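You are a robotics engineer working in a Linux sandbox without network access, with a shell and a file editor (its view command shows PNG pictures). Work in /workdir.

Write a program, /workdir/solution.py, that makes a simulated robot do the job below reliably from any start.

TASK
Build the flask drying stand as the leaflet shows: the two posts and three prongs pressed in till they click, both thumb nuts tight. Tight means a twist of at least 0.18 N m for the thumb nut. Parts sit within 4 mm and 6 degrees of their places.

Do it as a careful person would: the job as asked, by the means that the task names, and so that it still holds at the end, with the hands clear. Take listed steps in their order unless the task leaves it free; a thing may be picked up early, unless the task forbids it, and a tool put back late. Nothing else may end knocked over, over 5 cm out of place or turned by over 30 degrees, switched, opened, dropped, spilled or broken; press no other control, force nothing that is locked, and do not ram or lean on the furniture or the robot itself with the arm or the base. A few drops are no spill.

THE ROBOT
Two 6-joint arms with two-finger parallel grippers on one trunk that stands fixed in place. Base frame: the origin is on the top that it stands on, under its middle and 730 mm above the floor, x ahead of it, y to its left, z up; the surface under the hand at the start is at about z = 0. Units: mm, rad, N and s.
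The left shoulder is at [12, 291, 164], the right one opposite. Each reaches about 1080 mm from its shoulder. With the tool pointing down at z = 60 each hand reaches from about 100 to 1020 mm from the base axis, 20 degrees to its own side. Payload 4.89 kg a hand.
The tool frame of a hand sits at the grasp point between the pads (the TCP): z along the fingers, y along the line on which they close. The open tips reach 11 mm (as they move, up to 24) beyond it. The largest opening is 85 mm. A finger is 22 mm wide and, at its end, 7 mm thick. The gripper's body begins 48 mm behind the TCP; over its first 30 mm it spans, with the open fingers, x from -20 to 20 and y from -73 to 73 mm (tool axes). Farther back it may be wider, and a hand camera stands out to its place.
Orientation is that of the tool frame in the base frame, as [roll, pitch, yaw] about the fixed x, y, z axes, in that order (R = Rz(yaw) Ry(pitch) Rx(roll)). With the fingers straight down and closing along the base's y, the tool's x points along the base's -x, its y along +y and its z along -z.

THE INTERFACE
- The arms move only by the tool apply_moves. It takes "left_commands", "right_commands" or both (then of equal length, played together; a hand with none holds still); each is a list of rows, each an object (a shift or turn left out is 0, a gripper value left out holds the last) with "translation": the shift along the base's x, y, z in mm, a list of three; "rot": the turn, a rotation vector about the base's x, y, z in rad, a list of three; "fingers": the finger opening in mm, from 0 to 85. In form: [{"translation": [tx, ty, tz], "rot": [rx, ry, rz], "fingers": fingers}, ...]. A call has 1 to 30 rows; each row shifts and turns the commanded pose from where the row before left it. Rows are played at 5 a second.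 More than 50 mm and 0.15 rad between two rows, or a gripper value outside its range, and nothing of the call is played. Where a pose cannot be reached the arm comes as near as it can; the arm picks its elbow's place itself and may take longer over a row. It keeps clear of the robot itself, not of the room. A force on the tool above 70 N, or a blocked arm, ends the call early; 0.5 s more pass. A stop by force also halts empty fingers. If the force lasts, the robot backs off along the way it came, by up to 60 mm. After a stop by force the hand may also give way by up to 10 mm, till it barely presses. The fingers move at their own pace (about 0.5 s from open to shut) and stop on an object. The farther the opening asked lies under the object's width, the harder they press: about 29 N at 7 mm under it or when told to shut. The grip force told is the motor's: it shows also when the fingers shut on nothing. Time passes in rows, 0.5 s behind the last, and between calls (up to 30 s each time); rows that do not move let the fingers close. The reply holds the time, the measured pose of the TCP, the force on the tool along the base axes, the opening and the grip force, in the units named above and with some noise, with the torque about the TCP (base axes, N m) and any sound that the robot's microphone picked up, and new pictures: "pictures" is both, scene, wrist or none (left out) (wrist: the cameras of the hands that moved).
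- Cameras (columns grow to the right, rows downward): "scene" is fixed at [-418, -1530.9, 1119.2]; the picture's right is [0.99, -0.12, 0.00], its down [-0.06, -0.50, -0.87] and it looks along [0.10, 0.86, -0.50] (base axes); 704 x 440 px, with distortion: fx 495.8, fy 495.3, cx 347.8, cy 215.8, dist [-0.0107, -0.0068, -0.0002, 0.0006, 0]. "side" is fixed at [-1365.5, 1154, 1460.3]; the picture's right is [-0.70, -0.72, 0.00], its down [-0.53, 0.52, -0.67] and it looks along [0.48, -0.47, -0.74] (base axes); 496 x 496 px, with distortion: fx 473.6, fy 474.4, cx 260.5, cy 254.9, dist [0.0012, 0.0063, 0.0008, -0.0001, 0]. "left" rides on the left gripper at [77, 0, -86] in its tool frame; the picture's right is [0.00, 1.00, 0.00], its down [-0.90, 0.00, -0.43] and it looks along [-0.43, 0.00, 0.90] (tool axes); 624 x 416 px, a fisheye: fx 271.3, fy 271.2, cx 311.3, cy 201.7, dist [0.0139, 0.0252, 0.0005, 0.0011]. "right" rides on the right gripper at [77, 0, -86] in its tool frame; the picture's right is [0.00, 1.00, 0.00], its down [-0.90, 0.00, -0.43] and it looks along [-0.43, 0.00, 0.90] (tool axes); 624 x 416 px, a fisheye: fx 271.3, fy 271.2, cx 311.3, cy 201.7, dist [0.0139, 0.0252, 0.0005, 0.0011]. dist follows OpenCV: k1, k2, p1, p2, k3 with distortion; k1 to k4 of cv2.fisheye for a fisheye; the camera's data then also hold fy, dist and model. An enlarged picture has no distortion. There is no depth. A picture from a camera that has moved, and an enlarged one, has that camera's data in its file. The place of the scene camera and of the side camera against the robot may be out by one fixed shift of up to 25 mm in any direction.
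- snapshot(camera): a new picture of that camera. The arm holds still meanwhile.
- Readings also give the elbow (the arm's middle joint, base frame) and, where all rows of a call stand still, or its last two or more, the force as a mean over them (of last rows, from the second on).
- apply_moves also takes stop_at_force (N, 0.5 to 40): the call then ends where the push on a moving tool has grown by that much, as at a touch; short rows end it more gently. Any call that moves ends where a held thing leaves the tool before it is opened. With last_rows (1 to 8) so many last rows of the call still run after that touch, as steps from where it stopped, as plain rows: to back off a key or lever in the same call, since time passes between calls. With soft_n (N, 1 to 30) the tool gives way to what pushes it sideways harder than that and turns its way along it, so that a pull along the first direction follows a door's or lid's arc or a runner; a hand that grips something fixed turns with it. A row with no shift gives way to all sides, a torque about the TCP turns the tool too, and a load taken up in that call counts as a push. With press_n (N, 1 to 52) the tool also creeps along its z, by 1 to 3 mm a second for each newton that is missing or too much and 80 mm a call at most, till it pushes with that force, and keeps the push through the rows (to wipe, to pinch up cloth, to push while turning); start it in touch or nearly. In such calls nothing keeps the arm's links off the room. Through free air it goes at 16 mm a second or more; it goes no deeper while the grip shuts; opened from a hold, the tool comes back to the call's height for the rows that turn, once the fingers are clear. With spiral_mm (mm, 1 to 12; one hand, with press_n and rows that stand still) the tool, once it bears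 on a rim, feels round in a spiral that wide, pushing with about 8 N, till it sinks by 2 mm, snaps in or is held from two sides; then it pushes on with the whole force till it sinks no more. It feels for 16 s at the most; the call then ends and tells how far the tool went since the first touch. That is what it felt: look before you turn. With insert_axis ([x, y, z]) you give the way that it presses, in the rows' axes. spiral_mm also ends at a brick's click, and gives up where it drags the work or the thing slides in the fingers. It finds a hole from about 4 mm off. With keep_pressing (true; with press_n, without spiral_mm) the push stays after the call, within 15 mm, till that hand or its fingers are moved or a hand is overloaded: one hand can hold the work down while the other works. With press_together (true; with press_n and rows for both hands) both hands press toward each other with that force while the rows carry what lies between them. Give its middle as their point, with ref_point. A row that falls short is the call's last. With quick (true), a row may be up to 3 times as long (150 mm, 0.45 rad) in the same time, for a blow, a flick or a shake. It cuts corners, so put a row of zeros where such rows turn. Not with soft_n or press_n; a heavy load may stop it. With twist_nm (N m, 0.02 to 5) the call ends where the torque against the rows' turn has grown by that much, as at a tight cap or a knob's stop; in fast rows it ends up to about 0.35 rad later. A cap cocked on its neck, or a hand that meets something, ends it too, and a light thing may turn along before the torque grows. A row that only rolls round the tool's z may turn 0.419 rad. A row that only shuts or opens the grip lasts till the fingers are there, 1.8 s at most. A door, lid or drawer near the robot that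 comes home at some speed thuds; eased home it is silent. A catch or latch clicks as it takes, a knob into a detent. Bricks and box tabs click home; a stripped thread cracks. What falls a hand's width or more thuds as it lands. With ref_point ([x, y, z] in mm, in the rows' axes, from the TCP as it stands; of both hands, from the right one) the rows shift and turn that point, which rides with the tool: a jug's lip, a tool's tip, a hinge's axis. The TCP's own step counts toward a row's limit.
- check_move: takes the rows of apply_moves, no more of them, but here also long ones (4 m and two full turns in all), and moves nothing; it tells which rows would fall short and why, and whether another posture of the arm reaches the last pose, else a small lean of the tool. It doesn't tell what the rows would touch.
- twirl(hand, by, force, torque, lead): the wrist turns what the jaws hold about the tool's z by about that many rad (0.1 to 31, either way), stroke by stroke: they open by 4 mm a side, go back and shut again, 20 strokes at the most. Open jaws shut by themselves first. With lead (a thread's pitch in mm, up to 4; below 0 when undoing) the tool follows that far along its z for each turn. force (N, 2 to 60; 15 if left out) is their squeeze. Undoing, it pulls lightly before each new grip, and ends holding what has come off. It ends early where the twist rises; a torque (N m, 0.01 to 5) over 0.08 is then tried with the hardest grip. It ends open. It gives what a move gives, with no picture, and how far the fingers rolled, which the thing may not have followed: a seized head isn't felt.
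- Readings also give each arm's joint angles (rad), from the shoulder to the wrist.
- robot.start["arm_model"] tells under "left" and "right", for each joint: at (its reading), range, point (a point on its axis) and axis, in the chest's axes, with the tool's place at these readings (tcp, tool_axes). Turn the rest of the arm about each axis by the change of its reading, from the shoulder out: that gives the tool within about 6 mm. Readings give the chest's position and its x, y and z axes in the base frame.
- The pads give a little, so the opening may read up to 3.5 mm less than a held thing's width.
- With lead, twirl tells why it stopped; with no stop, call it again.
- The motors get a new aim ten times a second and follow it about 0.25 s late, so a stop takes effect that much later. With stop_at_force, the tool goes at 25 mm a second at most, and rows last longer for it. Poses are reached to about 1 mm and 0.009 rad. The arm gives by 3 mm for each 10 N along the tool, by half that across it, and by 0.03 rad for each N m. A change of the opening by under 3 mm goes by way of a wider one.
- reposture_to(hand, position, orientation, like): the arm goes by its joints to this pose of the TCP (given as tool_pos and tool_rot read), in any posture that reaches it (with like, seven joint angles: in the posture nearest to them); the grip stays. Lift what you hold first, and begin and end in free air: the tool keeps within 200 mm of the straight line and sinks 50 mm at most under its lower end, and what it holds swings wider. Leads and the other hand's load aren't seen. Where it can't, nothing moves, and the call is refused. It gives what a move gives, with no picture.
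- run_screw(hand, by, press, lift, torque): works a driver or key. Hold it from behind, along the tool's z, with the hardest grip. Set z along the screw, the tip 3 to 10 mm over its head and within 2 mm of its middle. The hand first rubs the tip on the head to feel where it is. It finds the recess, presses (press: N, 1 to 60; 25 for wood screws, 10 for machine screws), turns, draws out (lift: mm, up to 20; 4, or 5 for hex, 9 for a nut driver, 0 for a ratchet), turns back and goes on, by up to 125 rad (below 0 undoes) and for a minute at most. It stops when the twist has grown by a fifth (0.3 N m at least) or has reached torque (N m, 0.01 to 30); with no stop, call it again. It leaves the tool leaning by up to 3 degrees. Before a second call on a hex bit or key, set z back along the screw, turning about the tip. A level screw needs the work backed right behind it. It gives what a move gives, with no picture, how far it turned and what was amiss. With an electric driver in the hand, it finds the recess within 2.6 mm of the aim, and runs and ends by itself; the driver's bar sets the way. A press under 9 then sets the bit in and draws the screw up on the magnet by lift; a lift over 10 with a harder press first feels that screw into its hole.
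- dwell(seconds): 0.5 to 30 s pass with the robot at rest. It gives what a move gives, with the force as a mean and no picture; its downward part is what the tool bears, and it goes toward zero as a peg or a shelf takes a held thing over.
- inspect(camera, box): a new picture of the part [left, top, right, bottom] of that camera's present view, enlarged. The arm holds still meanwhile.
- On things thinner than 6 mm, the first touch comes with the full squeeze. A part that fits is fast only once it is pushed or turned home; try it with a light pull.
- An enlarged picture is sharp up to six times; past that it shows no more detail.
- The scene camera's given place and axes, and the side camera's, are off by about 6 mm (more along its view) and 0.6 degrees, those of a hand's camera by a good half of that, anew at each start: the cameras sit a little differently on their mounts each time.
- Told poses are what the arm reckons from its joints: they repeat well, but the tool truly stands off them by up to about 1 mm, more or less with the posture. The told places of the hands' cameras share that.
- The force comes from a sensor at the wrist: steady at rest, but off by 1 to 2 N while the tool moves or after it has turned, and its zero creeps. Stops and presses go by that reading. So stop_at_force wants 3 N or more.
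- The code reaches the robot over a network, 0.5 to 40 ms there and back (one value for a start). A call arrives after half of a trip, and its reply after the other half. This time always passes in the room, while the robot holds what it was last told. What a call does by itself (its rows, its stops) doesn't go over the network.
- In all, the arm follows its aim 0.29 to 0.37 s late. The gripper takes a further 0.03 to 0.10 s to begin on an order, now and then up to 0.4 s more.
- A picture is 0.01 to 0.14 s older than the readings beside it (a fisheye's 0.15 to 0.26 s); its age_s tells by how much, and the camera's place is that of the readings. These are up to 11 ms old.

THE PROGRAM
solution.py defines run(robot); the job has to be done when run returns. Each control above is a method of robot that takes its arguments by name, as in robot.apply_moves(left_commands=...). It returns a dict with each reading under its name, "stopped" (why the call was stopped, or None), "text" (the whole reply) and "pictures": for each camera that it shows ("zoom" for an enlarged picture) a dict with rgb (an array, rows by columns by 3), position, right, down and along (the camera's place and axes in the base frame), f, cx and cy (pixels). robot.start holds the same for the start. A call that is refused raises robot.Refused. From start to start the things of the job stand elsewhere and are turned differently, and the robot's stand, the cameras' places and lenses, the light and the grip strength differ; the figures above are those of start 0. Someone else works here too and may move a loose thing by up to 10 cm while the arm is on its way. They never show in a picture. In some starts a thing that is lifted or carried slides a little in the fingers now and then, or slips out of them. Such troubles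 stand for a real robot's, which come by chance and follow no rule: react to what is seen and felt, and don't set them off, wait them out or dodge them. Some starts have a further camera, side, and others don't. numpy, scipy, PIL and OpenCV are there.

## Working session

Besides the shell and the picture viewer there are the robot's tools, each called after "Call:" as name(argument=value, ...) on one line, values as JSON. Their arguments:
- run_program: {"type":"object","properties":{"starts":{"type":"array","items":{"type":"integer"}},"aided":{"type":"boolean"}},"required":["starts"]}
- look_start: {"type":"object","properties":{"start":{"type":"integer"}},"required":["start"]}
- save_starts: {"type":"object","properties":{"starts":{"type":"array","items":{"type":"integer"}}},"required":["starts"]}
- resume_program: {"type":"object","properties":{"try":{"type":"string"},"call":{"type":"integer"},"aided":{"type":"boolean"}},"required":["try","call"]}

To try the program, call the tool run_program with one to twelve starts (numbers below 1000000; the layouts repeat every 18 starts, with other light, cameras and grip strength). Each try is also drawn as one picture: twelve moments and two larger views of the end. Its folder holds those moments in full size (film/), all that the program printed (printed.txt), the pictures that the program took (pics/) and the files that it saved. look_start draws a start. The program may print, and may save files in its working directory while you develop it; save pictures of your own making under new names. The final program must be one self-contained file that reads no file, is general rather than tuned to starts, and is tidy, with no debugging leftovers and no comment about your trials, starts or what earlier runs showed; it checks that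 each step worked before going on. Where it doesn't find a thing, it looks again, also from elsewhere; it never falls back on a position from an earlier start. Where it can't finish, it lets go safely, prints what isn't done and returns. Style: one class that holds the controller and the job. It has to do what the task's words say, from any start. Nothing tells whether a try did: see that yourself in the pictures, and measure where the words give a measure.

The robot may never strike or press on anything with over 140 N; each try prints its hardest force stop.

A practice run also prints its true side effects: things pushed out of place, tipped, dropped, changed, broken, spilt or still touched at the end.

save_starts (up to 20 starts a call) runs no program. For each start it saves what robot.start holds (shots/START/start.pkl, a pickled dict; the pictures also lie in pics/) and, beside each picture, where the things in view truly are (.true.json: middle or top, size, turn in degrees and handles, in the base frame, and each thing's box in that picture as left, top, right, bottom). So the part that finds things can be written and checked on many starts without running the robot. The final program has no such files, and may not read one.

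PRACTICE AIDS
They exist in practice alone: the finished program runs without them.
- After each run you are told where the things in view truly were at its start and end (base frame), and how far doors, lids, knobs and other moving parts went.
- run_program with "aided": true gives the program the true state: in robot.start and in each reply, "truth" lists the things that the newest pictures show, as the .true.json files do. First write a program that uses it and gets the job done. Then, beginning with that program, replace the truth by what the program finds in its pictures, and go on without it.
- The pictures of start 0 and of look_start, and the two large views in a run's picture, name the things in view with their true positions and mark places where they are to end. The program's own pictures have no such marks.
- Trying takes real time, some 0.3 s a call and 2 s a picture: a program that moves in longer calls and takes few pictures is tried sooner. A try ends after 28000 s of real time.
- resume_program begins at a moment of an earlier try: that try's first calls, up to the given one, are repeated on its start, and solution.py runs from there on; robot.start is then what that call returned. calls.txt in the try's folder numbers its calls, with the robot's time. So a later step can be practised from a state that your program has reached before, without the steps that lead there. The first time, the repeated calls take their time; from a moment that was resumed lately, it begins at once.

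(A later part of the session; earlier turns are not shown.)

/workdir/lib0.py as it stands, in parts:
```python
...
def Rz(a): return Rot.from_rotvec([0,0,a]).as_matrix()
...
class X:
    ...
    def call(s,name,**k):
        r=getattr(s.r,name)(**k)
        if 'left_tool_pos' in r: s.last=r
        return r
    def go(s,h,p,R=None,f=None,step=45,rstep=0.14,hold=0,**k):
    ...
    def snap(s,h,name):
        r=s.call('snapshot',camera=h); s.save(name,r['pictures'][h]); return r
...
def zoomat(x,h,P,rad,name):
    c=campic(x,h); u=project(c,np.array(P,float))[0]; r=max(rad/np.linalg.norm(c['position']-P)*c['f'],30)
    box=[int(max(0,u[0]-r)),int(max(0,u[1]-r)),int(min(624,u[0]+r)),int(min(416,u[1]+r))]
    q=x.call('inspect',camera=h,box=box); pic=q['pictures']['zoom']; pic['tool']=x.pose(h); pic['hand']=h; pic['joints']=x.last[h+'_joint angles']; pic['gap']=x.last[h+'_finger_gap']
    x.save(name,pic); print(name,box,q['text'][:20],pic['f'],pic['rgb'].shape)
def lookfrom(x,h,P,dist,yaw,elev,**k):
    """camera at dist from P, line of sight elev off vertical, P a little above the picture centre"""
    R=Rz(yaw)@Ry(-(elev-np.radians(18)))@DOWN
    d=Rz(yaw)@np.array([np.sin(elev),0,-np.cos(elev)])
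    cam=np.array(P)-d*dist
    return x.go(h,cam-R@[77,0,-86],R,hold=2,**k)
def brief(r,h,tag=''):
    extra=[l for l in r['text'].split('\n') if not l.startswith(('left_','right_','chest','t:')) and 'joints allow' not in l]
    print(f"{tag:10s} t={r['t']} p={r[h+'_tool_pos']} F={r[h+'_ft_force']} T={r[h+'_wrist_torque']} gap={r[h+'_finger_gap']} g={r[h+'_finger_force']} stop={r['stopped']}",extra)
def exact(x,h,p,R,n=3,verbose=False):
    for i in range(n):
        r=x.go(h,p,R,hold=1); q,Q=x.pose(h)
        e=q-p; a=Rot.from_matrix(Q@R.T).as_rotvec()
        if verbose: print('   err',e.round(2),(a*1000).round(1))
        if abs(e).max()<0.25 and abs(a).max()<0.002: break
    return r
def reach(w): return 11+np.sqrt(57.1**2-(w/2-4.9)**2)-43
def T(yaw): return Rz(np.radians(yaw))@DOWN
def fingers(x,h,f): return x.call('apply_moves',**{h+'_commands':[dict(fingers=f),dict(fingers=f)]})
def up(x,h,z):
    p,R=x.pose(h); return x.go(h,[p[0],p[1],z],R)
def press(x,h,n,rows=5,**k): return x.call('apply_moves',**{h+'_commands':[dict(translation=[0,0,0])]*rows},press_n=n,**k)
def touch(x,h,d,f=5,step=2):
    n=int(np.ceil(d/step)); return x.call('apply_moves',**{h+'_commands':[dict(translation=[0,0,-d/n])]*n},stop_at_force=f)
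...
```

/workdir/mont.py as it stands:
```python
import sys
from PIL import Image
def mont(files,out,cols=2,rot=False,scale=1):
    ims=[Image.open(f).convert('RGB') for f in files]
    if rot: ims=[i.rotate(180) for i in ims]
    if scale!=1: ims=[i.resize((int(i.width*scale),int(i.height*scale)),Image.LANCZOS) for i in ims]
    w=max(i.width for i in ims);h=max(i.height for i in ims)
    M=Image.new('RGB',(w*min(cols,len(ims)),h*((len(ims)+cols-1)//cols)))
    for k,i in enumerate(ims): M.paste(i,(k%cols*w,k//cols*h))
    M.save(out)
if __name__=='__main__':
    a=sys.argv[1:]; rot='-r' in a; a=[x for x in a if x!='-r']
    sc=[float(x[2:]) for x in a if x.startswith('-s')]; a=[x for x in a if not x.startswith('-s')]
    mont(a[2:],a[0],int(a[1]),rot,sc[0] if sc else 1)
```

Call:
resume_program(try="runs/004_start0", call=100)

```text
start 0: the program crashed; ended at 174 s after 24 calls; force stops 0; side effects: dry shelf is still touched; picture: runs/005_start0/film.png
truly, at the start (base frame, mm): drying stand base middle [350.0, 52.0, 26.0], turned -82.0 degrees; draining grid middle [181.0, 263.0, 5.0], turned -87.0 degrees; slotted shelf middle [514.0, 389.0, 5.0], turned -123.0 degrees; brush cup middle [263.0, -163.0, 35.0], turned -110.0 degrees; flask prong middle [400.0, -283.0, 70.0], turned -77.0 degrees; flask prong middle [412.0, -332.0, 70.0], turned -77.0 degrees; flask prong middle [423.0, -381.0, 70.0], turned -77.0 degrees; square post middle [378.0, -186.0, 78.0], turned -77.0 degrees; thumb nut middle [289.0, -237.0, 9.0], turned -122.0 degrees; square post middle [389.0, -235.0, 78.0], turned -77.0 degrees; thumb nut middle [561.0, -334.0, 9.0], turned 146.0 degrees; drying stand leaflet middle [625.0, -36.0, 133.0], turned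 -90.0 degrees; bud vase middle [680.0, -430.0, 75.0], turned -90.0 degrees; peg holder middle [400.0, -283.0, 9.0], turned -77.0 degrees
truly, at the end (base frame, mm): drying stand base middle [349.0, 51.0, 26.0], turned -82.0 degrees; draining grid middle [309.0, 77.0, 29.0], turned -82.0 degrees; slotted shelf middle [393.0, 58.0, 181.0], turned -81.0 degrees; brush cup middle [326.0, -50.0, 59.0], turned -5.0 degrees; flask prong middle [399.0, -283.0, 70.0], turned -76.0 degrees; flask prong middle [411.0, -331.0, 70.0], turned -76.0 degrees; flask prong middle [423.0, -380.0, 70.0], turned -76.0 degrees; square post middle [379.0, 157.0, 97.0], turned -82.0 degrees; thumb nut middle [289.0, -237.0, 9.0], turned -122.0 degrees; square post middle [407.0, -41.0, 97.0], turned -82.0 degrees; thumb nut middle [561.0, -334.0, 9.0], turned 146.0 degrees; drying stand leaflet middle [625.0, -36.0, 133.0], turned -90.0 degrees; peg holder middle [399.0, -283.0, 9.0], turned -76.0 degrees; bud vase middle [680.0, -430.0, 75.0], turned -90.0 degrees
[0.2 0.2 0. ] [-5.  2. -0.] | [0.2 0.2 0. ] [-5.  2. -0.] | [ 1.6  0.  -1. ] [-5.  2.  9.] | [ 1.5  0.  -1. ] [-5.  2.  9.] | [ 1.5 -0.1 -1. ] [4. 1. 9.] | [ 1.6  0.8 -1.1] [ 4.  0. 17.] | [ 1.6  0.9 -2.2] [ 4.  0. 17.] | [ 1.5  0.9 -2.1] [ 4.  0. 17.] | [ 2.7  0.6 -2. ] [13. -1. 26.] | [ 2.6  0.6 -1.9] [13. -1. 26.] | [ 2.7  0.6 -3.2] [13. -1. 26.] | [ 2.7  0.6 -3.2] [13. -1. 35.] | 
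shut       t=168.9 p=[513.7, 388.8, 22.3] F=[-0.4, 0.8, 2.8] T=[-0.28, 0.22, -0.07] gap=56.1 g=28.5 stop=None []
up         t=170.7 p=[513.7, 389.2, 260.2] F=[0.3, 0.7, 0.3] T=[-0.11, 0.06, -0.02] gap=56.1 g=28.8 stop=None []
   err [-0.05  0.47 -0.02] [ 0.1 -0.6  7.6]
Traceback (most recent call last):
  File "solution.py", line 92, in run
    zoomat(x,h,B(100,45,180),25,'s4'); zoomat(x,h,B(-100,45,180),25,'s5')
    ~~~~~~^^^^^^^^^^^^^^^^^^^^^^^^^^^
  File "solution.py", line 48, in zoomat
    c=campic(x,h); u=project(c,np.array(P,float))[0]; r=max(rad/np.linalg.norm(c['position']-P)*c['f'],30)
  File "solution.py", line 43, in campic
    p,R=x.pose(h); d=dict(x.r.start['pictures'][h])
                          ~~~~~~~~~~~~~~~~~~~~~^^^
KeyError: 'left'
```

```bash
cd /workdir; sed -i "s/d=dict(x.r.start\['pictures'\]\[h\])/d=dict(f=271.3,fy=271.2,cx=311.3,cy=201.7,dist=[0.0139,0.0252,0.0005,0.0011],model='fisheye')/" lib0.py; tail -3 runs/005_start0/calls.txt; (cat lib0.py; cat <<'E'
def B(x,y,z=0): return np.array([349.0,51.2,0])+Rz(np.radians(-81.91))@[x,y,z]
def run(robot):
    x=X(robot); h='left'; zt=reach(56)+2.5
    x.call('dwell',seconds=0.5)
    zoomat(x,h,B(100,45,180),25,'s4'); zoomat(x,h,B(-100,45,180),25,'s5')
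    brief(touch(x,h,30,4),h,'touch'); brief(press(x,h,6),h,'press'); x.snap(h,'s6')
    brief(fingers(x,h,75),h,'open'); up(x,h,300); x.snap(h,'s7')
    x.go(h,[420,620,350],T(30))
    h='right'
    zt=reach(28)+3
    for k,(N,bx) in enumerate([([288.6,-237.1,0],-100),([561,-334,0],100)]):
        N=np.array(N)
        x.go(h,N+[0,0,330],T(0),f=55); x.go(h,N+[0,0,80]); exact(x,h,N+[0,0,zt],T(0),1); brief(fingers(x,h,0),h,'shut'); up(x,h,260); x.snap(h,f'n1{k}')
        exact(x,h,B(bx,45,260),T(8),1); exact(x,h,B(bx,45,zt+170+14),T(8),1,verbose=True); zoomat(x,h,B(bx,45,180),35,f'n2{k}')
        brief(touch(x,h,22,4),h,'touch'); brief(press(x,h,5),h,'press'); zoomat(x,h,B(bx,45,175),35,f'n3{k}')
        for i in range(4):
            r=x.call('twirl',hand=h,by=31,force=15,torque=0.25,lead=1.0); brief(r,h,'twirl')
            if r['stopped']: break
        zoomat(x,h,B(bx,45,175),35,f'n4{k}')
        up(x,h,300)
E
) > solution.py
```

```text
122 173.2 s snapshot
123 174.4 s apply_moves
124 174.4 s snapshot
```

Call:
resume_program(try="runs/005_start0", call=124)

```text
start 0: the program ran to its end; ended at 352 s after 41 calls; force stops 0; side effects: none; picture: runs/006_start0/film.png
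truly, at the start (base frame, mm): drying stand base middle [350.0, 52.0, 26.0], turned -82.0 degrees; draining grid middle [181.0, 263.0, 5.0], turned -87.0 degrees; slotted shelf middle [514.0, 389.0, 5.0], turned -123.0 degrees; brush cup middle [263.0, -163.0, 35.0], turned -110.0 degrees; flask prong middle [400.0, -283.0, 70.0], turned -77.0 degrees; flask prong middle [412.0, -332.0, 70.0], turned -77.0 degrees; flask prong middle [423.0, -381.0, 70.0], turned -77.0 degrees; square post middle [378.0, -186.0, 78.0], turned -77.0 degrees; thumb nut middle [289.0, -237.0, 9.0], turned -122.0 degrees; square post middle [389.0, -235.0, 78.0], turned -77.0 degrees; thumb nut middle [561.0, -334.0, 9.0], turned 146.0 degrees; drying stand leaflet middle [625.0, -36.0, 133.0], turned -90.0 degrees; bud vase middle [680.0, -430.0, 75.0], turned -90.0 degrees; peg holder middle [400.0, -283.0, 9.0], turned -77.0 degrees
truly, at the end (base frame, mm): drying stand base middle [357.0, 61.0, 26.0], turned -76.0 degrees; draining grid middle [315.0, 82.0, 29.0], turned -76.0 degrees; slotted shelf middle [321.0, 113.0, 63.0], turned -54.0 degrees; brush cup middle [345.0, -41.0, 59.0], turned 1.0 degrees; flask prong middle [399.0, -283.0, 70.0], turned -76.0 degrees; flask prong middle [411.0, -331.0, 70.0], turned -76.0 degrees; flask prong middle [423.0, -380.0, 70.0], turned -76.0 degrees; square post middle [306.0, 221.0, 36.0], turned -58.0 degrees; thumb nut middle [250.0, 187.0, 66.0], turned 137.0 degrees; square post middle [517.0, -97.0, 7.0], turned 177.0 degrees; thumb nut middle [515.0, -191.0, 14.0], turned 152.0 degrees; drying stand leaflet middle [625.0, -36.0, 133.0], turned -90.0 degrees; peg holder middle [399.0, -283.0, 9.0], turned -76.0 degrees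; paper napkins middle [670.0, 510.0, 66.0], turned -78.0 degrees; napkin holder middle [670.0, 510.0, 47.0], turned -78.0 degrees
 got ["stopped in row 15 (left hand): the force on the tool changed by as much as was asked; the commanded pose now lies on the row's line, as far along as the tool got"]
press      t=180.8 p=[393.6, 57.1, 171.2] F=[-1.9, 0.8, 4.7] T=[-0.09, 0.0, -0.1] gap=56.1 g=28.7 stop=None []
open       t=182.8 p=[393.4, 57.0, 171.2] F=[-0.2, 0.1, -0.5] T=[-0.02, -0.03, 0.0] gap=75.2 g=0.0 stop=None []
shut       t=193.3 p=[288.2, -237.4, 27.5] F=[0.5, -0.2, 0.3] T=[0.04, 0.07, 0.01] gap=27.9 g=28.4 stop=None []
   err [-0.28 -0.84  0.23] [ 2.9  5.4 -2. ]
n20 [245, 171, 380, 306] 4.31 times; it has a 1169.9 (624, 624, 3)
touch      t=201.9 p=[379.3, 156.5, 192.9] F=[-0.5, -0.1, 0.2] T=[0.07, -0.01, 0.01] gap=27.9 g=28.8 stop=stopped in row 11 (right hand): the force on the tool changed by as much as was asked; the commanded pose now lies on the row's line, as far along as the tool got ["stopped in row 11 (right hand): the force on the tool changed by as much as was asked; the commanded pose now lies on the row's line, as far along as the tool got"]
press      t=203.5 p=[379.4, 156.4, 192.9] F=[-2.7, 0.0, 4.9] T=[0.04, 0.1, -0.01] gap=27.9 g=29.2 stop=None []
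n30 [237, 181, 384, 327] 3.86 times; it has a 1047.6 (624, 624, 3)
twirl      t=266.5 p=[379.8, 156.8, 190.8] F=[5.1, 2.7, -1.9] T=[-0.39, 0.75, 0.01] gap=42.0 g=0.0 stop=None ['fingers rolled: 17.628', 'strokes: 7']
twirl      t=312.6 p=[379.7, 156.8, 189.7] F=[-4.7, -2.9, 1.5] T=[0.44, -0.61, -0.01] gap=27.9 g=29.0 stop=it has come off its thread and is still held ['fingers rolled: 9.425', 'strokes: 5', 'stopped: it has come off its thread and is still held']
n40 [236, 182, 386, 332] 3.76 times; it has a 1018.8 (624, 624, 3)
shut       t=321.3 p=[561.5, -333.9, 27.9] F=[0.3, 0.1, 0.2] T=[-0.02, 0.03, 0.01] gap=27.9 g=28.7 stop=None []
   err [ 0.37 -0.93 -0.07] [ 2.  -2.8 -2. ]
n21 [245, 170, 380, 305] 4.32 times; it has a 1171.9 (624, 624, 3)
touch      t=329.5 p=[407.7, -42.6, 189.6] F=[0.2, 0.2, -0.1] T=[-0.05, 0.03, 0.0] gap=27.9 g=29.1 stop=None []
press      t=331.1 p=[408.1, -42.4, 180.3] F=[0.3, 0.3, -0.1] T=[-0.06, 0.03, 0.0] gap=27.9 g=28.8 stop=None []
n31 [233, 190, 393, 350] 3.43 times; it has a 929.3 (624, 624, 3)
twirl      t=351.0 p=[407.7, -42.4, 176.0] F=[-2.4, -1.8, 1.1] T=[0.25, -0.36, -0.01] gap=0.0 g=21.7 stop=the grip shut on nothing ['heard: thud', 'fingers rolled: 2.269', 'strokes: 2', 'stopped: the grip shut on nothing']
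n41 [231, 197, 394, 360] 3.31 times; it has a 897.7 (624, 624, 3)
```

```bash
cd /workdir; D=runs/006_start0; head -12 $D/printed.txt | cut -c1-220; python3 mont.py v/a.png 4 $D/{s4,s5,n20,n30,n40,n21,s6,s7}.png -s0.75
```

```text
s4 [249, 0, 376, 82] 3.98 times; it has a 1078.8 (624, 624, 3)
s5 [276, 330, 343, 396] 6.57 times; it has a 1781.3 (624, 624, 3)
touch      t=179.2 p=[393.5, 57.1, 171.3] F=[-1.4, 0.1, -0.4] T=[-0.12, -0.05, -0.1] gap=56.1 g=28.4 stop=stopped in row 15 (left hand): the force on the tool changed by as much as was asked; the commanded pose now lies 
press      t=180.8 p=[393.6, 57.1, 171.2] F=[-1.9, 0.8, 4.7] T=[-0.09, 0.0, -0.1] gap=56.1 g=28.7 stop=None []
open       t=182.8 p=[393.4, 57.0, 171.2] F=[-0.2, 0.1, -0.5] T=[-0.02, -0.03, 0.0] gap=75.2 g=0.0 stop=None []
shut       t=193.3 p=[288.2, -237.4, 27.5] F=[0.5, -0.2, 0.3] T=[0.04, 0.07, 0.01] gap=27.9 g=28.4 stop=None []
   err [-0.28 -0.84  0.23] [ 2.9  5.4 -2. ]
n20 [245, 171, 380, 306] 4.31 times; it has a 1169.9 (624, 624, 3)
touch      t=201.9 p=[379.3, 156.5, 192.9] F=[-0.5, -0.1, 0.2] T=[0.07, -0.01, 0.01] gap=27.9 g=28.8 stop=stopped in row 11 (right hand): the force on the tool changed by as much as was asked; the commanded pose now lies
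press      t=203.5 p=[379.4, 156.4, 192.9] F=[-2.7, 0.0, 4.9] T=[0.04, 0.1, -0.01] gap=27.9 g=29.2 stop=None []
n30 [237, 181, 384, 327] 3.86 times; it has a 1047.6 (624, 624, 3)
twirl      t=266.5 p=[379.8, 156.8, 190.8] F=[5.1, 2.7, -1.9] T=[-0.39, 0.75, 0.01] gap=42.0 g=0.0 stop=None ['fingers rolled: 17.628', 'strokes: 7']
```

View /workdir/v/a.png

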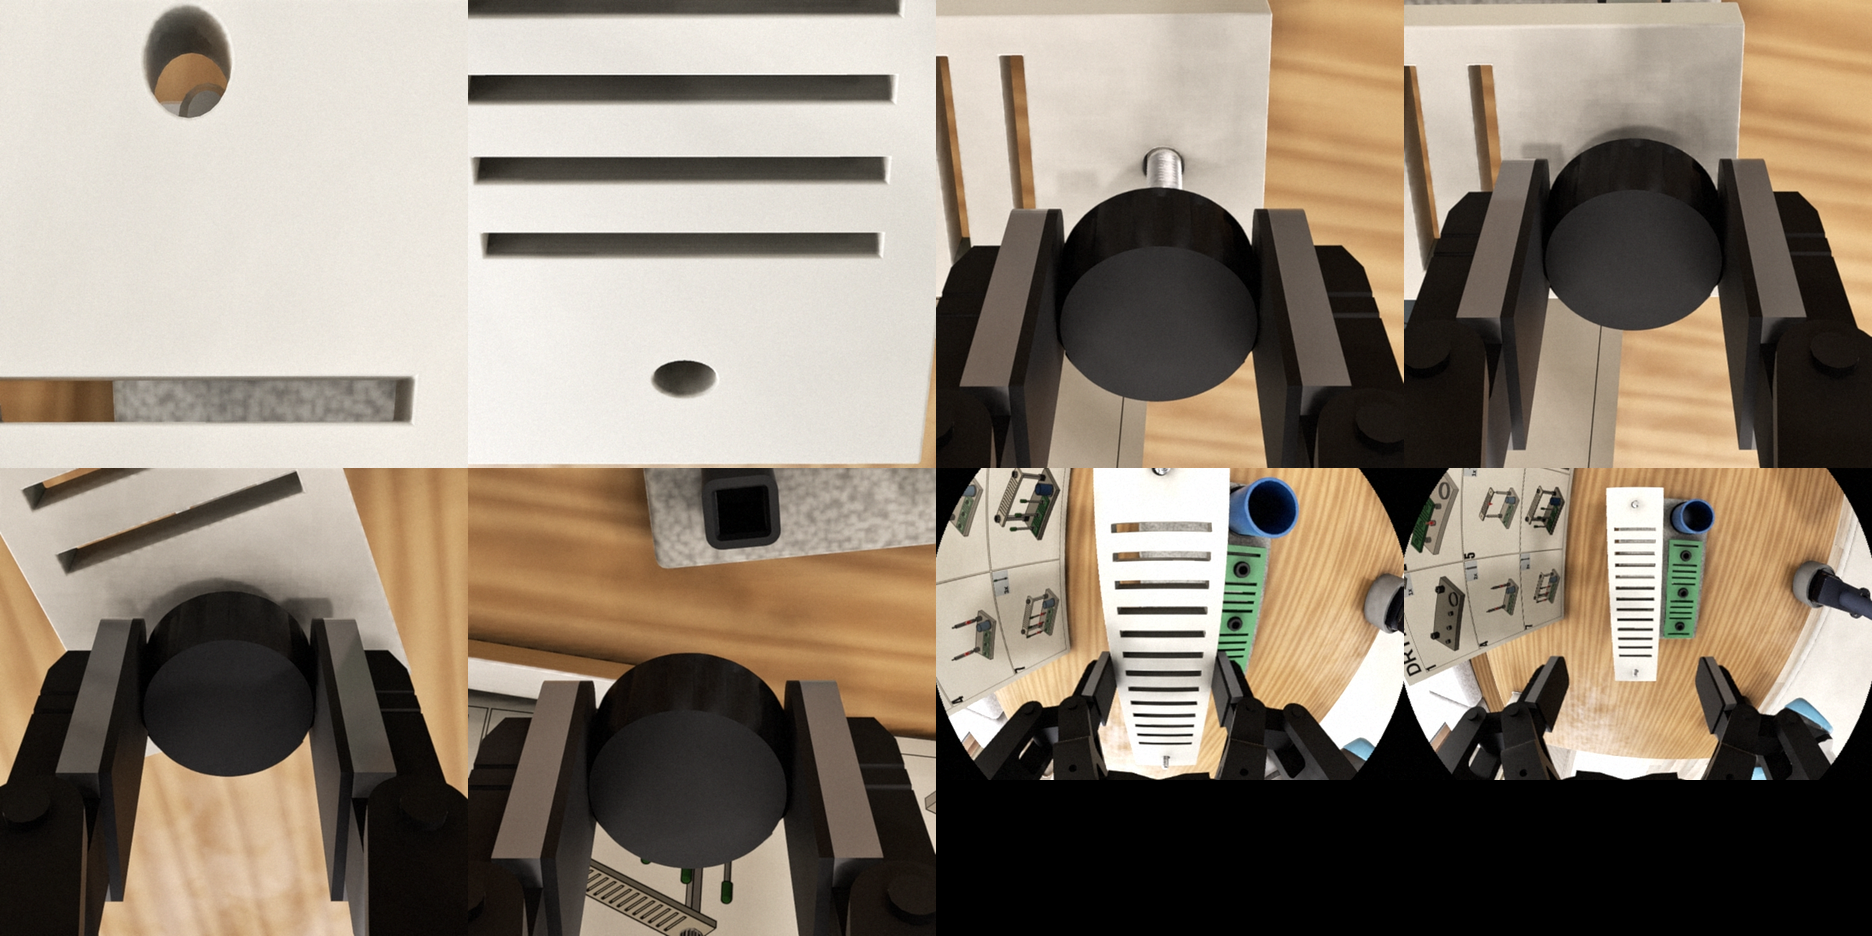

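```bash
cd /workdir; sed -n 122,152p runs/006_start0/calls.txt | tr '\n' ';'; (cat lib0.py; cat <<'E'
def B(x,y,z=0): return np.array([349.0,51.2,0])+Rz(np.radians(-81.91))@[x,y,z]
def run(robot):
    x=X(robot); h='right'
    r=x.call('dwell',seconds=0.5); brief(r,h,'dwell'); print(r['right_joint angles'])
    for i in range(12):
        r=x.call('twirl',hand=h,by=3.0,force=15,torque=0.25,lead=1.5); brief(r,h,'twirl'); print('    ',r['right_joint angles'][-1],[(t['name'],t['centre'],t['yaw'],t['tilt']) for t in x.call('snapshot',camera='right')['truth'] if t['name'] in('thumb nut','square post') and t['centre'][1]>100])
        if r['stopped']: break
    zoomat(x,h,B(-100,45,175),35,f'n4')
    brief(fingers(x,h,45),h,'open')
    up(x,h,300)
E
) > solution.py
```

```text
122 173.2 s snapshot;123 174.4 s apply_moves;124 174.4 s snapshot;125 175.4 s dwell;126 175.4 s inspect;127 175.5 s inspect;128 179.2 s apply_moves;129 180.8 s apply_moves;130 180.8 s snapshot;131 182.8 s apply_moves;132 184.0 s apply_moves;133 184.0 s snapshot;134 187.3 s apply_moves;135 189.1 s apply_moves;136 190.9 s apply_moves;137 192.1 s apply_moves;138 193.3 s apply_moves;139 195.1 s apply_moves;140 195.1 s snapshot;141 197.9 s apply_moves;142 199.1 s apply_moves;143 199.1 s inspect;144 201.9 s apply_moves;145 203.5 s apply_moves;146 203.5 s inspect;147 266.5 s twirl;148 312.6 s twirl;149 312.7 s inspect;150 313.9 s apply_moves;151 317.1 s apply_moves;152 318.9 s apply_moves;
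```

Call:
resume_program(try="runs/006_start0", call=146, aided=true)

```text
start 0: the program ran to its end; ended at 460 s after 28 calls; force stops 0; side effects: none; picture: runs/007_start0/film.png
truly, at the start (base frame, mm): drying stand base middle [350.0, 52.0, 26.0], turned -82.0 degrees; draining grid middle [181.0, 263.0, 5.0], turned -87.0 degrees; slotted shelf middle [514.0, 389.0, 5.0], turned -123.0 degrees; brush cup middle [263.0, -163.0, 35.0], turned -110.0 degrees; flask prong middle [400.0, -283.0, 70.0], turned -77.0 degrees; flask prong middle [412.0, -332.0, 70.0], turned -77.0 degrees; flask prong middle [423.0, -381.0, 70.0], turned -77.0 degrees; square post middle [378.0, -186.0, 78.0], turned -77.0 degrees; thumb nut middle [289.0, -237.0, 9.0], turned -122.0 degrees; square post middle [389.0, -235.0, 78.0], turned -77.0 degrees; thumb nut middle [561.0, -334.0, 9.0], turned 146.0 degrees; drying stand leaflet middle [625.0, -36.0, 133.0], turned -90.0 degrees; bud vase middle [680.0, -430.0, 75.0], turned -90.0 degrees; peg holder middle [400.0, -283.0, 9.0], turned -77.0 degrees
truly, at the end (base frame, mm): drying stand base middle [349.0, 51.0, 26.0], turned -82.0 degrees; draining grid middle [309.0, 77.0, 29.0], turned -82.0 degrees; slotted shelf middle [393.0, 58.0, 154.0], turned -82.0 degrees; brush cup middle [326.0, -49.0, 59.0], turned -5.0 degrees; flask prong middle [399.0, -283.0, 70.0], turned -76.0 degrees; flask prong middle [411.0, -331.0, 70.0], turned -76.0 degrees; flask prong middle [423.0, -380.0, 70.0], turned -76.0 degrees; square post middle [380.0, 157.0, 97.0], turned -82.0 degrees; thumb nut middle [380.0, 157.0, 168.0], turned -17.0 degrees; square post middle [407.0, -41.0, 97.0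], turned -82.0 degrees; thumb nut middle [561.0, -334.0, 9.0], turned 146.0 degrees; drying stand leaflet middle [625.0, -36.0, 133.0], turned -90.0 degrees; paper napkins middle [670.0, 510.0, 66.0], turned -78.0 degrees; napkin holder middle [670.0, 510.0, 47.0], turned -78.0 degrees
 0)]
twirl      t=282.0 p=[379.8, 156.5, 190.7] F=[4.6, 2.3, -1.9] T=[-0.34, 0.66, 0.01] gap=42.0 g=0.0 stop=None ['fingers rolled: 3.002', 'strokes: 3']
     2.265 [('square post', [380.0, 157.0, 97.0], -82.0, 0), ('thumb nut', [380.0, 157.0, 172.0], -82.0, 0)]
twirl      t=304.5 p=[379.5, 156.5, 190.2] F=[3.9, 1.8, -1.8] T=[-0.28, 0.58, 0.0] gap=42.0 g=0.1 stop=None ['fingers rolled: 3.002', 'strokes: 3']
     2.124 [('square post', [380.0, 157.0, 97.0], -82.0, 0), ('thumb nut', [380.0, 157.0, 171.0], 107.0, 0)]
twirl      t=327.1 p=[380.0, 156.2, 189.8] F=[3.7, 1.9, -1.0] T=[-0.26, 0.54, 0.01] gap=42.0 g=0.0 stop=None ['fingers rolled: 3.002', 'strokes: 3']
     1.991 [('square post', [380.0, 157.0, 97.0], -82.0, 0), ('thumb nut', [380.0, 157.0, 171.0], -65.0, 0)]
twirl      t=350.2 p=[378.9, 157.3, 189.4] F=[3.2, 2.2, -1.5] T=[-0.33, 0.47, 0.0] gap=42.0 g=0.0 stop=None ['fingers rolled: 3.002', 'strokes: 3']
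     1.854 [('square post', [380.0, 157.0, 97.0], -82.0, 0), ('thumb nut', [380.0, 157.0, 170.0], 123.0, 0)]
twirl      t=373.3 p=[379.4, 156.8, 189.0] F=[3.2, 1.4, -0.8] T=[-0.22, 0.48, 0.0] gap=42.0 g=0.1 stop=None ['fingers rolled: 3.002', 'strokes: 3']
     1.721 [('square post', [380.0, 157.0, 97.0], -82.0, 0), ('thumb nut', [380.0, 157.0, 170.0], -49.0, 0)]
twirl      t=396.4 p=[379.8, 157.1, 189.2] F=[2.8, 1.2, -0.8] T=[-0.2, 0.41, 0.01] gap=42.0 g=0.1 stop=None ['fingers rolled: 3.002', 'strokes: 3']
     1.587 [('square post', [380.0, 157.0, 97.0], -82.0, 0), ('thumb nut', [380.0, 157.0, 170.0], 139.0, 0)]
twirl      t=412.1 p=[379.8, 157.1, 189.3] F=[4.6, 3.1, -2.3] T=[-0.47, 0.68, 0.01] gap=42.0 g=0.1 stop=None ['fingers rolled: 3.002', 'strokes: 2']
     2.487 [('square post', [380.0, 157.0, 97.0], -82.0, 0), ('thumb nut', [380.0, 157.0, 169.0], -33.0, 0)]
twirl      t=434.1 p=[379.9, 157.0, 188.8] F=[5.2, 2.7, -2.0] T=[-0.42, 0.78, 0.01] gap=42.0 g=0.0 stop=None ['fingers rolled: 3.002', 'strokes: 3']
     2.347 [('square post', [380.0, 157.0, 97.0], -82.0, 0), ('thumb nut', [380.0, 157.0, 169.0], 155.0, 0)]
twirl      t=457.8 p=[379.8, 156.9, 188.6] F=[4.4, 2.7, -0.9] T=[-0.4, 0.66, 0.02] gap=42.0 g=0.1 stop=None ['fingers rolled: 3.002', 'strokes: 3']
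     2.203 [('square post', [380.0, 157.0, 97.0], -82.0, 0), ('thumb nut', [380.0, 157.0, 168.0], -17.0, 0)]
n4 [235, 184, 386, 335] 3.71 times; it has a 1007.7 (624, 624, 3)
open       t=458.9 p=[379.8, 156.9, 188.5] F=[4.1, 2.3, -1.2] T=[-0.34, 0.62, 0.01] gap=45.1 g=0.0 stop=None []
```

```bash
cd /workdir; tail -4 runs/007_start0/calls.txt; (cat lib0.py; cat <<'E'
def B(x,y,z=0): return np.array([349.3,51.4,0])+Rz(np.radians(-81.91))@[x,y,z]
def H(x,z=0): return np.array([399.4,-283.2,0])+Rz(np.radians(-76.3))@[x,0,z]
def tr(x,names): return [(t['name'],t['centre'],t['yaw'],t['tilt']) for t in x.call('snapshot',camera='right')['truth'] if t['name'] in names]
def run(robot):
    x=X(robot); h='right'
    r=x.call('dwell',seconds=0.5)
    for i in range(4):
        r=x.call('twirl',hand=h,by=6.0,force=15,torque=0.25,lead=1.0); brief(r,h,'twirl'); print('    ',r['right_joint angles'][-1],tr(x,['thumb nut']))
        if r['stopped']: break
    brief(fingers(x,h,45),h,'open'); up(x,h,300)
    zt=reach(28)+3; N=np.array([561,-334,0]); bx=100
    x.go(h,[400,-200,330],T(40));x.go(h,N+[0,0,330],T(0),f=55); x.go(h,N+[0,0,80]); exact(x,h,N+[0,0,zt],T(0),1); brief(fingers(x,h,0),h,'shut'); up(x,h,260)
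    exact(x,h,B(bx,45,260),T(8),1); exact(x,h,B(bx,45,zt+170+8),T(8),1,verbose=True)
    brief(touch(x,h,22,4),h,'touch'); brief(press(x,h,5),h,'press')
    for i in range(5):
        r=x.call('twirl',hand=h,by=31.0,force=15,torque=0.25,lead=1.0); brief(r,h,'twirl'); print('    ',r['right_joint angles'][-1],tr(x,['thumb nut']))
        if r['stopped'] and 'off' not in r['stopped']: break
    brief(fingers(x,h,45),h,'open'); up(x,h,300)
    for k,(hx,bx) in enumerate([(0,-95),(50,-30),(100,35)]):
        x.go(h,H(hx,300),T(13.7),f=26); exact(x,h,H(hx,136),T(13.7),1); brief(fingers(x,h,0),h,'shut'); brief(up(x,h,330),h,'up'); x.snap(h,f'p1{k}')
        exact(x,h,B(bx,-36,330),T(8.09),1); exact(x,h,B(bx,-36,130+46),T(8.09),1,verbose=True); x.snap(h,f'p2{k}')
        zoomat(x,h,B(bx,-36,50),30,f'p3{k}')
        brief(touch(x,h,24,4),h,'touch')
        for n in (5,10,15,20):
            brief(press(x,h,n,5),h,f'press{n}')
        brief(fingers(x,h,26),h,'open'); up(x,h,300); x.snap(h,f'p4{k}')
E
) > solution.py
```

```text
171 457.8 s snapshot
172 457.8 s inspect
173 458.9 s apply_moves
174 460.1 s apply_moves
```

Call:
resume_program(try="runs/007_start0", call=173, aided=true)

```text
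start 0: the program ran to its end; ended at 733 s after 74 calls; force stops 0; side effects: none; picture: runs/008_start0/film.png
truly, at the start (base frame, mm): drying stand base middle [350.0, 52.0, 26.0], turned -82.0 degrees; draining grid middle [181.0, 263.0, 5.0], turned -87.0 degrees; slotted shelf middle [514.0, 389.0, 5.0], turned -123.0 degrees; brush cup middle [263.0, -163.0, 35.0], turned -110.0 degrees; flask prong middle [400.0, -283.0, 70.0], turned -77.0 degrees; flask prong middle [412.0, -332.0, 70.0], turned -77.0 degrees; flask prong middle [423.0, -381.0, 70.0], turned -77.0 degrees; square post middle [378.0, -186.0, 78.0], turned -77.0 degrees; thumb nut middle [289.0, -237.0, 9.0], turned -122.0 degrees; square post middle [389.0, -235.0, 78.0], turned -77.0 degrees; thumb nut middle [561.0, -334.0, 9.0], turned 146.0 degrees; drying stand leaflet middle [625.0, -36.0, 133.0], turned -90.0 degrees; bud vase middle [680.0, -430.0, 75.0], turned -90.0 degrees; peg holder middle [400.0, -283.0, 9.0], turned -77.0 degrees
truly, at the end (base frame, mm): drying stand base middle [349.0, 51.0, 26.0], turned -82.0 degrees; draining grid middle [309.0, 76.0, 29.0], turned -82.0 degrees; slotted shelf middle [394.0, 58.0, 154.0], turned -82.0 degrees; brush cup middle [326.0, -50.0, 59.0], turned -5.0 degrees; flask prong middle [300.0, 140.0, 91.0], turned -81.0 degrees; flask prong middle [309.0, 76.0, 91.0], turned -81.0 degrees; flask prong middle [318.0, 12.0, 91.0], turned -82.0 degrees; square post middle [380.0, 157.0, 97.0], turned -82.0 degrees; thumb nut middle [380.0, 157.0, 168.0], turned -139.0 degrees; square post middle [407.0, -41.0, 97.0], turned -82.0 degrees; thumb nut middle [407.0, -41.0, 168.0], turned 120.0 degrees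; drying stand leaflet middle [625.0, -36.0, 133.0], turned -90.0 degrees; paper napkins middle [670.0, 510.0, 66.0], turned -78.0 degrees; peg holder middle [399.0, -283.0, 9.0], turned -76.0 degrees; napkin holder middle [670.0, 510.0, 47.0], turned -78.0 degrees
13.7 g=28.4 stop=None []
   err [-0.24  0.16 -0.2 ] [ 1.9 -1.8  2.4]
p31 [274, 139, 346, 211] 8.47 times; it has a 2296.6 (624, 624, 3)
touch      t=698.8 p=[309.5, 76.1, 158.3] F=[0.4, -0.1, -2.1] T=[0.04, 0.01, 0.01] gap=13.7 g=28.7 stop=stopped in row 11 (right hand): the force on the tool changed by as much as was asked; the commanded pose now lies on the row's line, as far along as the tool got ['heard: snap', "stopped in row 11 (right hand): the force on the tool changed by as much as was asked; the commanded pose now lies on the row's line, as far along as the tool got"]
press5     t=700.4 p=[309.6, 76.2, 158.3] F=[-1.2, -1.6, 4.4] T=[0.0, 0.02, -0.02] gap=13.7 g=28.7 stop=None []
press10    t=702.0 p=[309.6, 76.2, 158.3] F=[-2.2, -2.8, 12.0] T=[-0.1, 0.08, -0.02] gap=13.7 g=29.1 stop=None []
press15    t=703.6 p=[309.6, 76.3, 158.2] F=[-3.0, -3.6, 16.6] T=[-0.13, 0.11, 0.0] gap=13.7 g=28.6 stop=None []
press20    t=705.2 p=[310.1, 76.4, 157.2] F=[-3.0, -4.7, 19.5] T=[-0.11, 0.14, -0.01] gap=13.7 g=29.0 stop=None []
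open       t=707.3 p=[309.9, 76.2, 157.2] F=[0.0, -0.2, 0.3] T=[0.03, 0.0, 0.01] gap=26.0 g=0.0 stop=None []
shut       t=714.5 p=[423.5, -380.3, 136.2] F=[-0.2, -0.4, 0.7] T=[0.06, -0.02, -0.01] gap=13.7 g=28.8 stop=None []
up         t=716.1 p=[422.7, -380.4, 329.4] F=[-0.3, -0.7, -0.6] T=[0.1, -0.06, 0.0] gap=13.7 g=29.2 stop=None []
   err [ 0.12 -0.28  0.2 ] [1.3 2.2 0.4]
p32 [275, 139, 347, 211] 8.48 times; it has a 2300.5 (624, 624, 3)
touch      t=723.3 p=[318.6, 11.5, 157.8] F=[0.9, 0.6, -2.7] T=[0.03, 0.02, 0.0] gap=13.7 g=29.0 stop=stopped in row 11 (right hand): the force on the tool changed by as much as was asked; the commanded pose now lies on the row's line, as far along as the tool got ['heard: snap', "stopped in row 11 (right hand): the force on the tool changed by as much as was asked; the commanded pose now lies on the row's line, as far along as the tool got"]
press5     t=724.9 p=[318.6, 11.4, 157.8] F=[-0.6, 1.3, 4.9] T=[0.0, 0.04, -0.01] gap=13.7 g=28.7 stop=None []
press10    t=726.5 p=[318.7, 11.7, 157.8] F=[-1.8, -1.5, 10.0] T=[-0.05, 0.07, -0.03] gap=13.7 g=29.4 stop=None []
press15    t=728.1 p=[318.7, 11.5, 157.8] F=[-2.0, -0.2, 14.4] T=[-0.02, 0.11, -0.01] gap=13.7 g=29.0 stop=None []
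press20    t=729.7 p=[318.8, 11.6, 157.6] F=[-3.4, -1.3, 18.9] T=[-0.07, 0.07, 0.01] gap=13.7 g=28.9 stop=None []
open       t=731.4 p=[318.6, 11.6, 157.6] F=[0.0, -0.4, 0.0] T=[0.06, -0.01, -0.02] gap=26.0 g=0.0 stop=None []
```

```bash
cd /workdir; cut -c1-260 runs/008_start0/printed.txt | sed 's/stopped in row.*/TOUCH/'
```

```text
twirl      t=481.6 p=[380.1, 157.0, 188.4] F=[-1.4, -1.4, 1.2] T=[0.22, -0.21, 0.02] gap=27.3 g=28.9 stop=it has come off its thread and is still held ['fingers rolled: 1.815', 'strokes: 3', 'stopped: it has come off its thread and is still held']
     0.412 [('thumb nut', [380.0, 157.0, 168.0], -139.0, 0), ('thumb nut', [561.0, -334.0, 9.0], 146.0, 0)]
open       t=483.0 p=[380.1, 157.0, 188.3] F=[-1.4, -1.2, 0.4] T=[0.16, -0.2, 0.02] gap=45.1 g=0.1 stop=None []
shut       t=492.8 p=[560.9, -333.7, 27.8] F=[0.3, 0.0, 0.1] T=[-0.04, 0.05, 0.01] gap=27.9 g=28.8 stop=None []
   err [-0.33  0.37  0.33] [-0.7  1.9  4. ]
touch      t=500.2 p=[407.9, -41.2, 195.4] F=[-1.6, -0.9, -1.2] T=[0.02, 0.02, -0.02] gap=27.9 g=29.1 stop=TOUCH
press      t=501.8 p=[407.6, -41.2, 192.6] F=[-5.6, -0.7, 3.3] T=[-0.06, 0.0, -0.02] gap=27.9 g=28.4 stop=None []
twirl      t=564.2 p=[407.6, -41.2, 189.4] F=[5.8, 3.9, -1.9] T=[-0.55, 0.85, -0.02] gap=42.0 g=0.0 stop=None ['fingers rolled: 17.977', 'strokes: 7']
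     2.702 [('thumb nut', [380.0, 157.0, 168.0], -139.0, 0), ('thumb nut', [408.0, -41.0, 171.0], -158.0, 0)]
twirl      t=625.0 p=[407.1, -41.8, 186.9] F=[6.0, 3.8, -1.4] T=[-0.52, 0.88, 0.0] gap=42.0 g=0.0 stop=None ['fingers rolled: 15.708', 'strokes: 6']
     2.69 [('thumb nut', [380.0, 157.0, 168.0], -139.0, 0), ('thumb nut', [407.0, -41.0, 168.0], 23.0, 0)]
twirl      t=659.1 p=[407.3, -41.4, 186.8] F=[-2.1, -0.8, 1.4] T=[0.13, -0.31, -0.03] gap=42.4 g=0.0 stop=the twist at the wrist rose to the torque asked for ['fingers rolled: 3.997', 'strokes: 4', 'stopped: the twist at the wrist rose to the torque asked for'
     -0.209 [('thumb nut', [380.0, 156.0, 168.0], -139.0, 0), ('thumb nut', [407.0, -41.0, 168.0], 120.0, 0)]
open       t=660.1 p=[407.3, -41.4, 186.8] F=[-2.4, -1.1, 1.1] T=[0.18, -0.34, -0.04] gap=45.6 g=0.1 stop=None []
shut       t=666.0 p=[399.6, -283.5, 136.0] F=[-0.2, -0.3, 0.4] T=[0.08, -0.03, -0.01] gap=13.7 g=28.4 stop=None []
up         t=667.7 p=[399.8, -283.7, 329.7] F=[0.1, -0.2, 0.4] T=[0.03, 0.0, -0.02] gap=13.7 g=29.1 stop=None []
   err [-0.09 -0.19 -0.1 ] [ 2.  -2.7  0.4]
p30 [275, 139, 347, 211] 8.48 times; it has a 2300.5 (624, 624, 3)
touch      t=675.0 p=[300.8, 140.3, 157.7] F=[1.4, 1.0, -1.7] T=[-0.01, -0.01, -0.01] gap=13.7 g=28.7 stop=TOUCH
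press5     t=676.6 p=[300.9, 140.1, 157.7] F=[0.3, 2.3, 3.7] T=[-0.05, 0.03, -0.03] gap=13.7 g=28.5 stop=None []
press10    t=678.2 p=[301.0, 140.5, 157.7] F=[-1.0, -1.7, 10.9] T=[-0.02, 0.03, -0.05] gap=13.7 g=28.9 stop=None []
press15    t=679.8 p=[301.0, 140.3, 157.6] F=[-1.4, -0.2, 14.8] T=[-0.09, 0.03, -0.01] gap=13.7 g=29.0 stop=None []
press20    t=681.4 p=[301.0, 140.3, 157.5] F=[-2.5, -1.4, 19.4] T=[0.0, -0.02, 0.0] gap=13.7 g=28.4 stop=None []
open       t=683.0 p=[300.9, 140.3, 157.4] F=[-0.1, 0.2, -0.3] T=[-0.03, -0.01, 0.0] gap=26.0 g=0.1 stop=None []
shut       t=690.0 p=[410.9, -330.8, 136.7] F=[-0.3, -0.1, 0.1] T=[0.0, -0.03, -0.01] gap=13.7 g=28.5 stop=None []
up         t=691.6 p=[411.5, -330.8, 329.8] F=[-0.5, -0.6, -1.4] T=[0.07, -0.06, -0.02] gap=13.7 g=28.4 stop=None []
   err [-0.24  0.16 -0.2 ] [ 1.9 -1.8  2.4]
p31 [274, 139, 346, 211] 8.47 times; it has a 2296.6 (624, 624, 3)
touch      t=698.8 p=[309.5, 76.1, 158.3] F=[0.4, -0.1, -2.1] T=[0.04, 0.01, 0.01] gap=13.7 g=28.7 stop=TOUCH
press5     t=700.4 p=[309.6, 76.2, 158.3] F=[-1.2, -1.6, 4.4] T=[0.0, 0.02, -0.02] gap=13.7 g=28.7 stop=None []
press10    t=702.0 p=[309.6, 76.2, 158.3] F=[-2.2, -2.8, 12.0] T=[-0.1, 0.08, -0.02] gap=13.7 g=29.1 stop=None []
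press15    t=703.6 p=[309.6, 76.3, 158.2] F=[-3.0, -3.6, 16.6] T=[-0.13, 0.11, 0.0] gap=13.7 g=28.6 stop=None []
press20    t=705.2 p=[310.1, 76.4, 157.2] F=[-3.0, -4.7, 19.5] T=[-0.11, 0.14, -0.01] gap=13.7 g=29.0 stop=None []
open       t=707.3 p=[309.9, 76.2, 157.2] F=[0.0, -0.2, 0.3] T=[0.03, 0.0, 0.01] gap=26.0 g=0.0 stop=None []
shut       t=714.5 p=[423.5, -380.3, 136.2] F=[-0.2, -0.4, 0.7] T=[0.06, -0.02, -0.01] gap=13.7 g=28.8 stop=None []
up         t=716.1 p=[422.7, -380.4, 329.4] F=[-0.3, -0.7, -0.6] T=[0.1, -0.06, 0.0] gap=13.7 g=29.2 stop=None []
   err [ 0.12 -0.28  0.2 ] [1.3 2.2 0.4]
p32 [275, 139, 347, 211] 8.48 times; it has a 2300.5 (624, 624, 3)
touch      t=723.3 p=[318.6, 11.5, 157.8] F=[0.9, 0.6, -2.7] T=[0.03, 0.02, 0.0] gap=13.7 g=29.0 stop=TOUCH
press5     t=724.9 p=[318.6, 11.4, 157.8] F=[-0.6, 1.3, 4.9] T=[0.0, 0.04, -0.01] gap=13.7 g=28.7 stop=None []
press10    t=726.5 p=[318.7, 11.7, 157.8] F=[-1.8, -1.5, 10.0] T=[-0.05, 0.07, -0.03] gap=13.7 g=29.4 stop=None []
press15    t=728.1 p=[318.7, 11.5, 157.8] F=[-2.0, -0.2, 14.4] T=[-0.02, 0.11, -0.01] gap=13.7 g=29.0 stop=None []
press20    t=729.7 p=[318.8, 11.6, 157.6] F=[-3.4, -1.3, 18.9] T=[-0.07, 0.07, 0.01] gap=13.7 g=28.9 stop=None []
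open       t=731.4 p=[318.6, 11.6, 157.6] F=[0.0, -0.4, 0.0] T=[0.06, -0.01, -0.02] gap=26.0 g=0.0 stop=None []
```

```bash
cd /workdir; (cat lib0.py; cat <<'E'
def tr(x,names): return [(t['centre'],t['yaw']) for t in x.call('snapshot',camera='right')['truth'] if t['name'] in names][0]
def run(robot):
    x=X(robot); h='right'
    r=x.call('dwell',seconds=0.5)
    x.call('apply_moves',right_commands=[dict(rot=[0,0,0.4])]*11)
    r=fingers(x,h,0); brief(r,h,'shut'); print(r['right_joint angles'][-1],tr(x,['thumb nut']))
    for i in range(16):
        r=x.call('apply_moves',right_commands=[dict(rot=[0,0,-0.1])]*2+[dict()]*2)
        print(r['right_joint angles'][-1],r['right_wrist_torque'],r['right_ft_force'],r['right_finger_gap'],tr(x,['thumb nut']),r['stopped'],'heard' in r['text'])
    brief(fingers(x,h,45),h,'open'); up(x,h,300)
    x.go(h,[350,-120,330],T(0),f=85)
    x.go('left',[420,420,400],T(0))
    lookfrom(x,'left',[350,-120,430],400,-1.57,1.45); zoomat(x,'left',[350,-120,430],190,'hand0')
    x.go(h,[350,-120,330],T(90),hold=2); zoomat(x,'left',[350,-120,430],190,'hand1')
    x.go(h,[350,-120,330],T(90),f=14,hold=4); zoomat(x,'left',[350,-120,430],190,'hand2')
    x.go(h,[350,-500,330],T(0))
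    lookfrom(x,'left',[0,0,150],450,-2.5,1.1); zoomat(x,'left',[0,0,150],300,'mast0')
    lookfrom(x,'right',[0,0,150],450,2.2,1.1); zoomat(x,'right',[0,0,150],300,'mast1')
E
) > solution.py
```

```text
(no output)
```

Call:
resume_program(try="runs/007_start0", call=173, aided=true)

```text
start 0: the program ran to its end; ended at 514 s after 51 calls; force stops 0; side effects: none; picture: runs/009_start0/film.png
truly, at the start (base frame, mm): drying stand base middle [350.0, 52.0, 26.0], turned -82.0 degrees; draining grid middle [181.0, 263.0, 5.0], turned -87.0 degrees; slotted shelf middle [514.0, 389.0, 5.0], turned -123.0 degrees; brush cup middle [263.0, -163.0, 35.0], turned -110.0 degrees; flask prong middle [400.0, -283.0, 70.0], turned -77.0 degrees; flask prong middle [412.0, -332.0, 70.0], turned -77.0 degrees; flask prong middle [423.0, -381.0, 70.0], turned -77.0 degrees; square post middle [378.0, -186.0, 78.0], turned -77.0 degrees; thumb nut middle [289.0, -237.0, 9.0], turned -122.0 degrees; square post middle [389.0, -235.0, 78.0], turned -77.0 degrees; thumb nut middle [561.0, -334.0, 9.0], turned 146.0 degrees; drying stand leaflet middle [625.0, -36.0, 133.0], turned -90.0 degrees; bud vase middle [680.0, -430.0, 75.0], turned -90.0 degrees; peg holder middle [400.0, -283.0, 9.0], turned -77.0 degrees
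truly, at the end (base frame, mm): drying stand base middle [349.0, 52.0, 26.0], turned -82.0 degrees; draining grid middle [309.0, 77.0, 29.0], turned -82.0 degrees; slotted shelf middle [394.0, 58.0, 155.0], turned -82.0 degrees; brush cup middle [326.0, -49.0, 59.0], turned -6.0 degrees; flask prong middle [399.0, -283.0, 70.0], turned -76.0 degrees; flask prong middle [411.0, -331.0, 70.0], turned -76.0 degrees; flask prong middle [423.0, -380.0, 70.0], turned -76.0 degrees; square post middle [380.0, 156.0, 98.0], turned -82.0 degrees; thumb nut middle [380.0, 156.0, 169.0], turned -160.0 degrees; square post middle [407.0, -41.0, 97.0], turned -82.0 degrees; thumb nut middle [561.0, -334.0, 9.0], turned 146.0 degrees; peg holder middle [399.0, -283.0, 9.0], turned -76.0 degrees
shut       t=464.5 p=[380.1, 156.5, 188.3] F=[-6.5, -6.8, 3.5] T=[0.44, -0.9, -0.01] gap=27.3 g=28.3 stop=None []
-2.203 ([380.0, 157.0, 168.0], -17.0)
-2.004 [0.56, -1.05, 0.01] [-7.3, -7.6, 2.6] 27.3 ([380.0, 157.0, 168.0], -29.0) None False
-1.799 [0.54, -0.94, 0.01] [-6.5, -7.7, 3.0] 27.3 ([380.0, 157.0, 168.0], -41.0) None False
-1.595 [0.48, -0.9, 0.01] [-6.1, -7.7, 3.2] 27.3 ([380.0, 157.0, 168.0], -52.0) None False
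-1.395 [0.55, -0.83, 0.02] [-6.1, -8.2, 3.8] 27.3 ([380.0, 157.0, 168.0], -64.0) None False
-1.192 [0.28, -0.7, 0.01] [-5.8, -7.1, 3.3] 27.3 ([380.0, 157.0, 168.0], -75.0) None False
-0.99 [0.41, -0.78, 0.02] [-6.6, -6.9, 3.2] 27.3 ([380.0, 157.0, 168.0], -87.0) None False
-0.791 [0.41, -0.66, 0.02] [-6.3, -6.4, 2.5] 27.3 ([380.0, 157.0, 168.0], -98.0) None False
-0.593 [0.3, -0.68, 0.05] [-8.8, -5.8, 2.5] 27.3 ([380.0, 157.0, 168.0], -109.0) None False
-0.391 [0.23, -0.36, 0.08] [-6.8, -2.3, 2.5] 27.3 ([380.0, 157.0, 168.0], -121.0) None False
-0.192 [0.34, -0.25, 0.13] [-4.4, -2.1, 1.7] 27.3 ([380.0, 157.0, 168.0], -132.0) None True
0.005 [0.13, -0.36, 0.26] [-5.0, -0.8, 1.5] 27.3 ([380.0, 157.0, 168.0], -143.0) None True
0.206 [0.32, -0.13, 0.24] [-1.8, -1.8, 0.5] 27.3 ([380.0, 157.0, 168.0], -154.0) None True
0.407 [0.12, -0.07, 0.21] [-1.2, -1.1, 3.4] 27.9 ([381.0, 157.0, 169.0], -160.0) None False
0.607 [0.07, -0.06, 0.17] [-0.9, -0.4, 1.0] 27.9 ([382.0, 157.0, 169.0], -160.0) None False
0.806 [0.1, -0.02, 0.24] [1.0, 1.0, 0.6] 27.3 ([380.0, 156.0, 169.0], -160.0) None False
1.007 [0.09, 0.24, 0.24] [0.3, 0.6, 0.5] 27.9 ([382.0, 157.0, 169.0], -161.0) None False
open       t=490.1 p=[379.8, 157.2, 188.6] F=[0.8, 0.0, 0.8] T=[-0.02, 0.12, 0.01] gap=44.7 g=0.0 stop=None []
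hand0 [183, 38, 440, 295] 1.98 times; it has a 537.1 (624, 624, 3)
hand1 [183, 38, 440, 295] 1.98 times; it has a 537.1 (624, 624, 3)
hand2 [183, 38, 440, 295] 1.98 times; it has a 537.1 (624, 624, 3)
mast0 [130, 0, 492, 346] 1.19 times; it has a 324.1 (624, 624, 3)
mast1 [131, 0, 493, 345] 1.19 times; it has a 324.0 (624, 624, 3)
```

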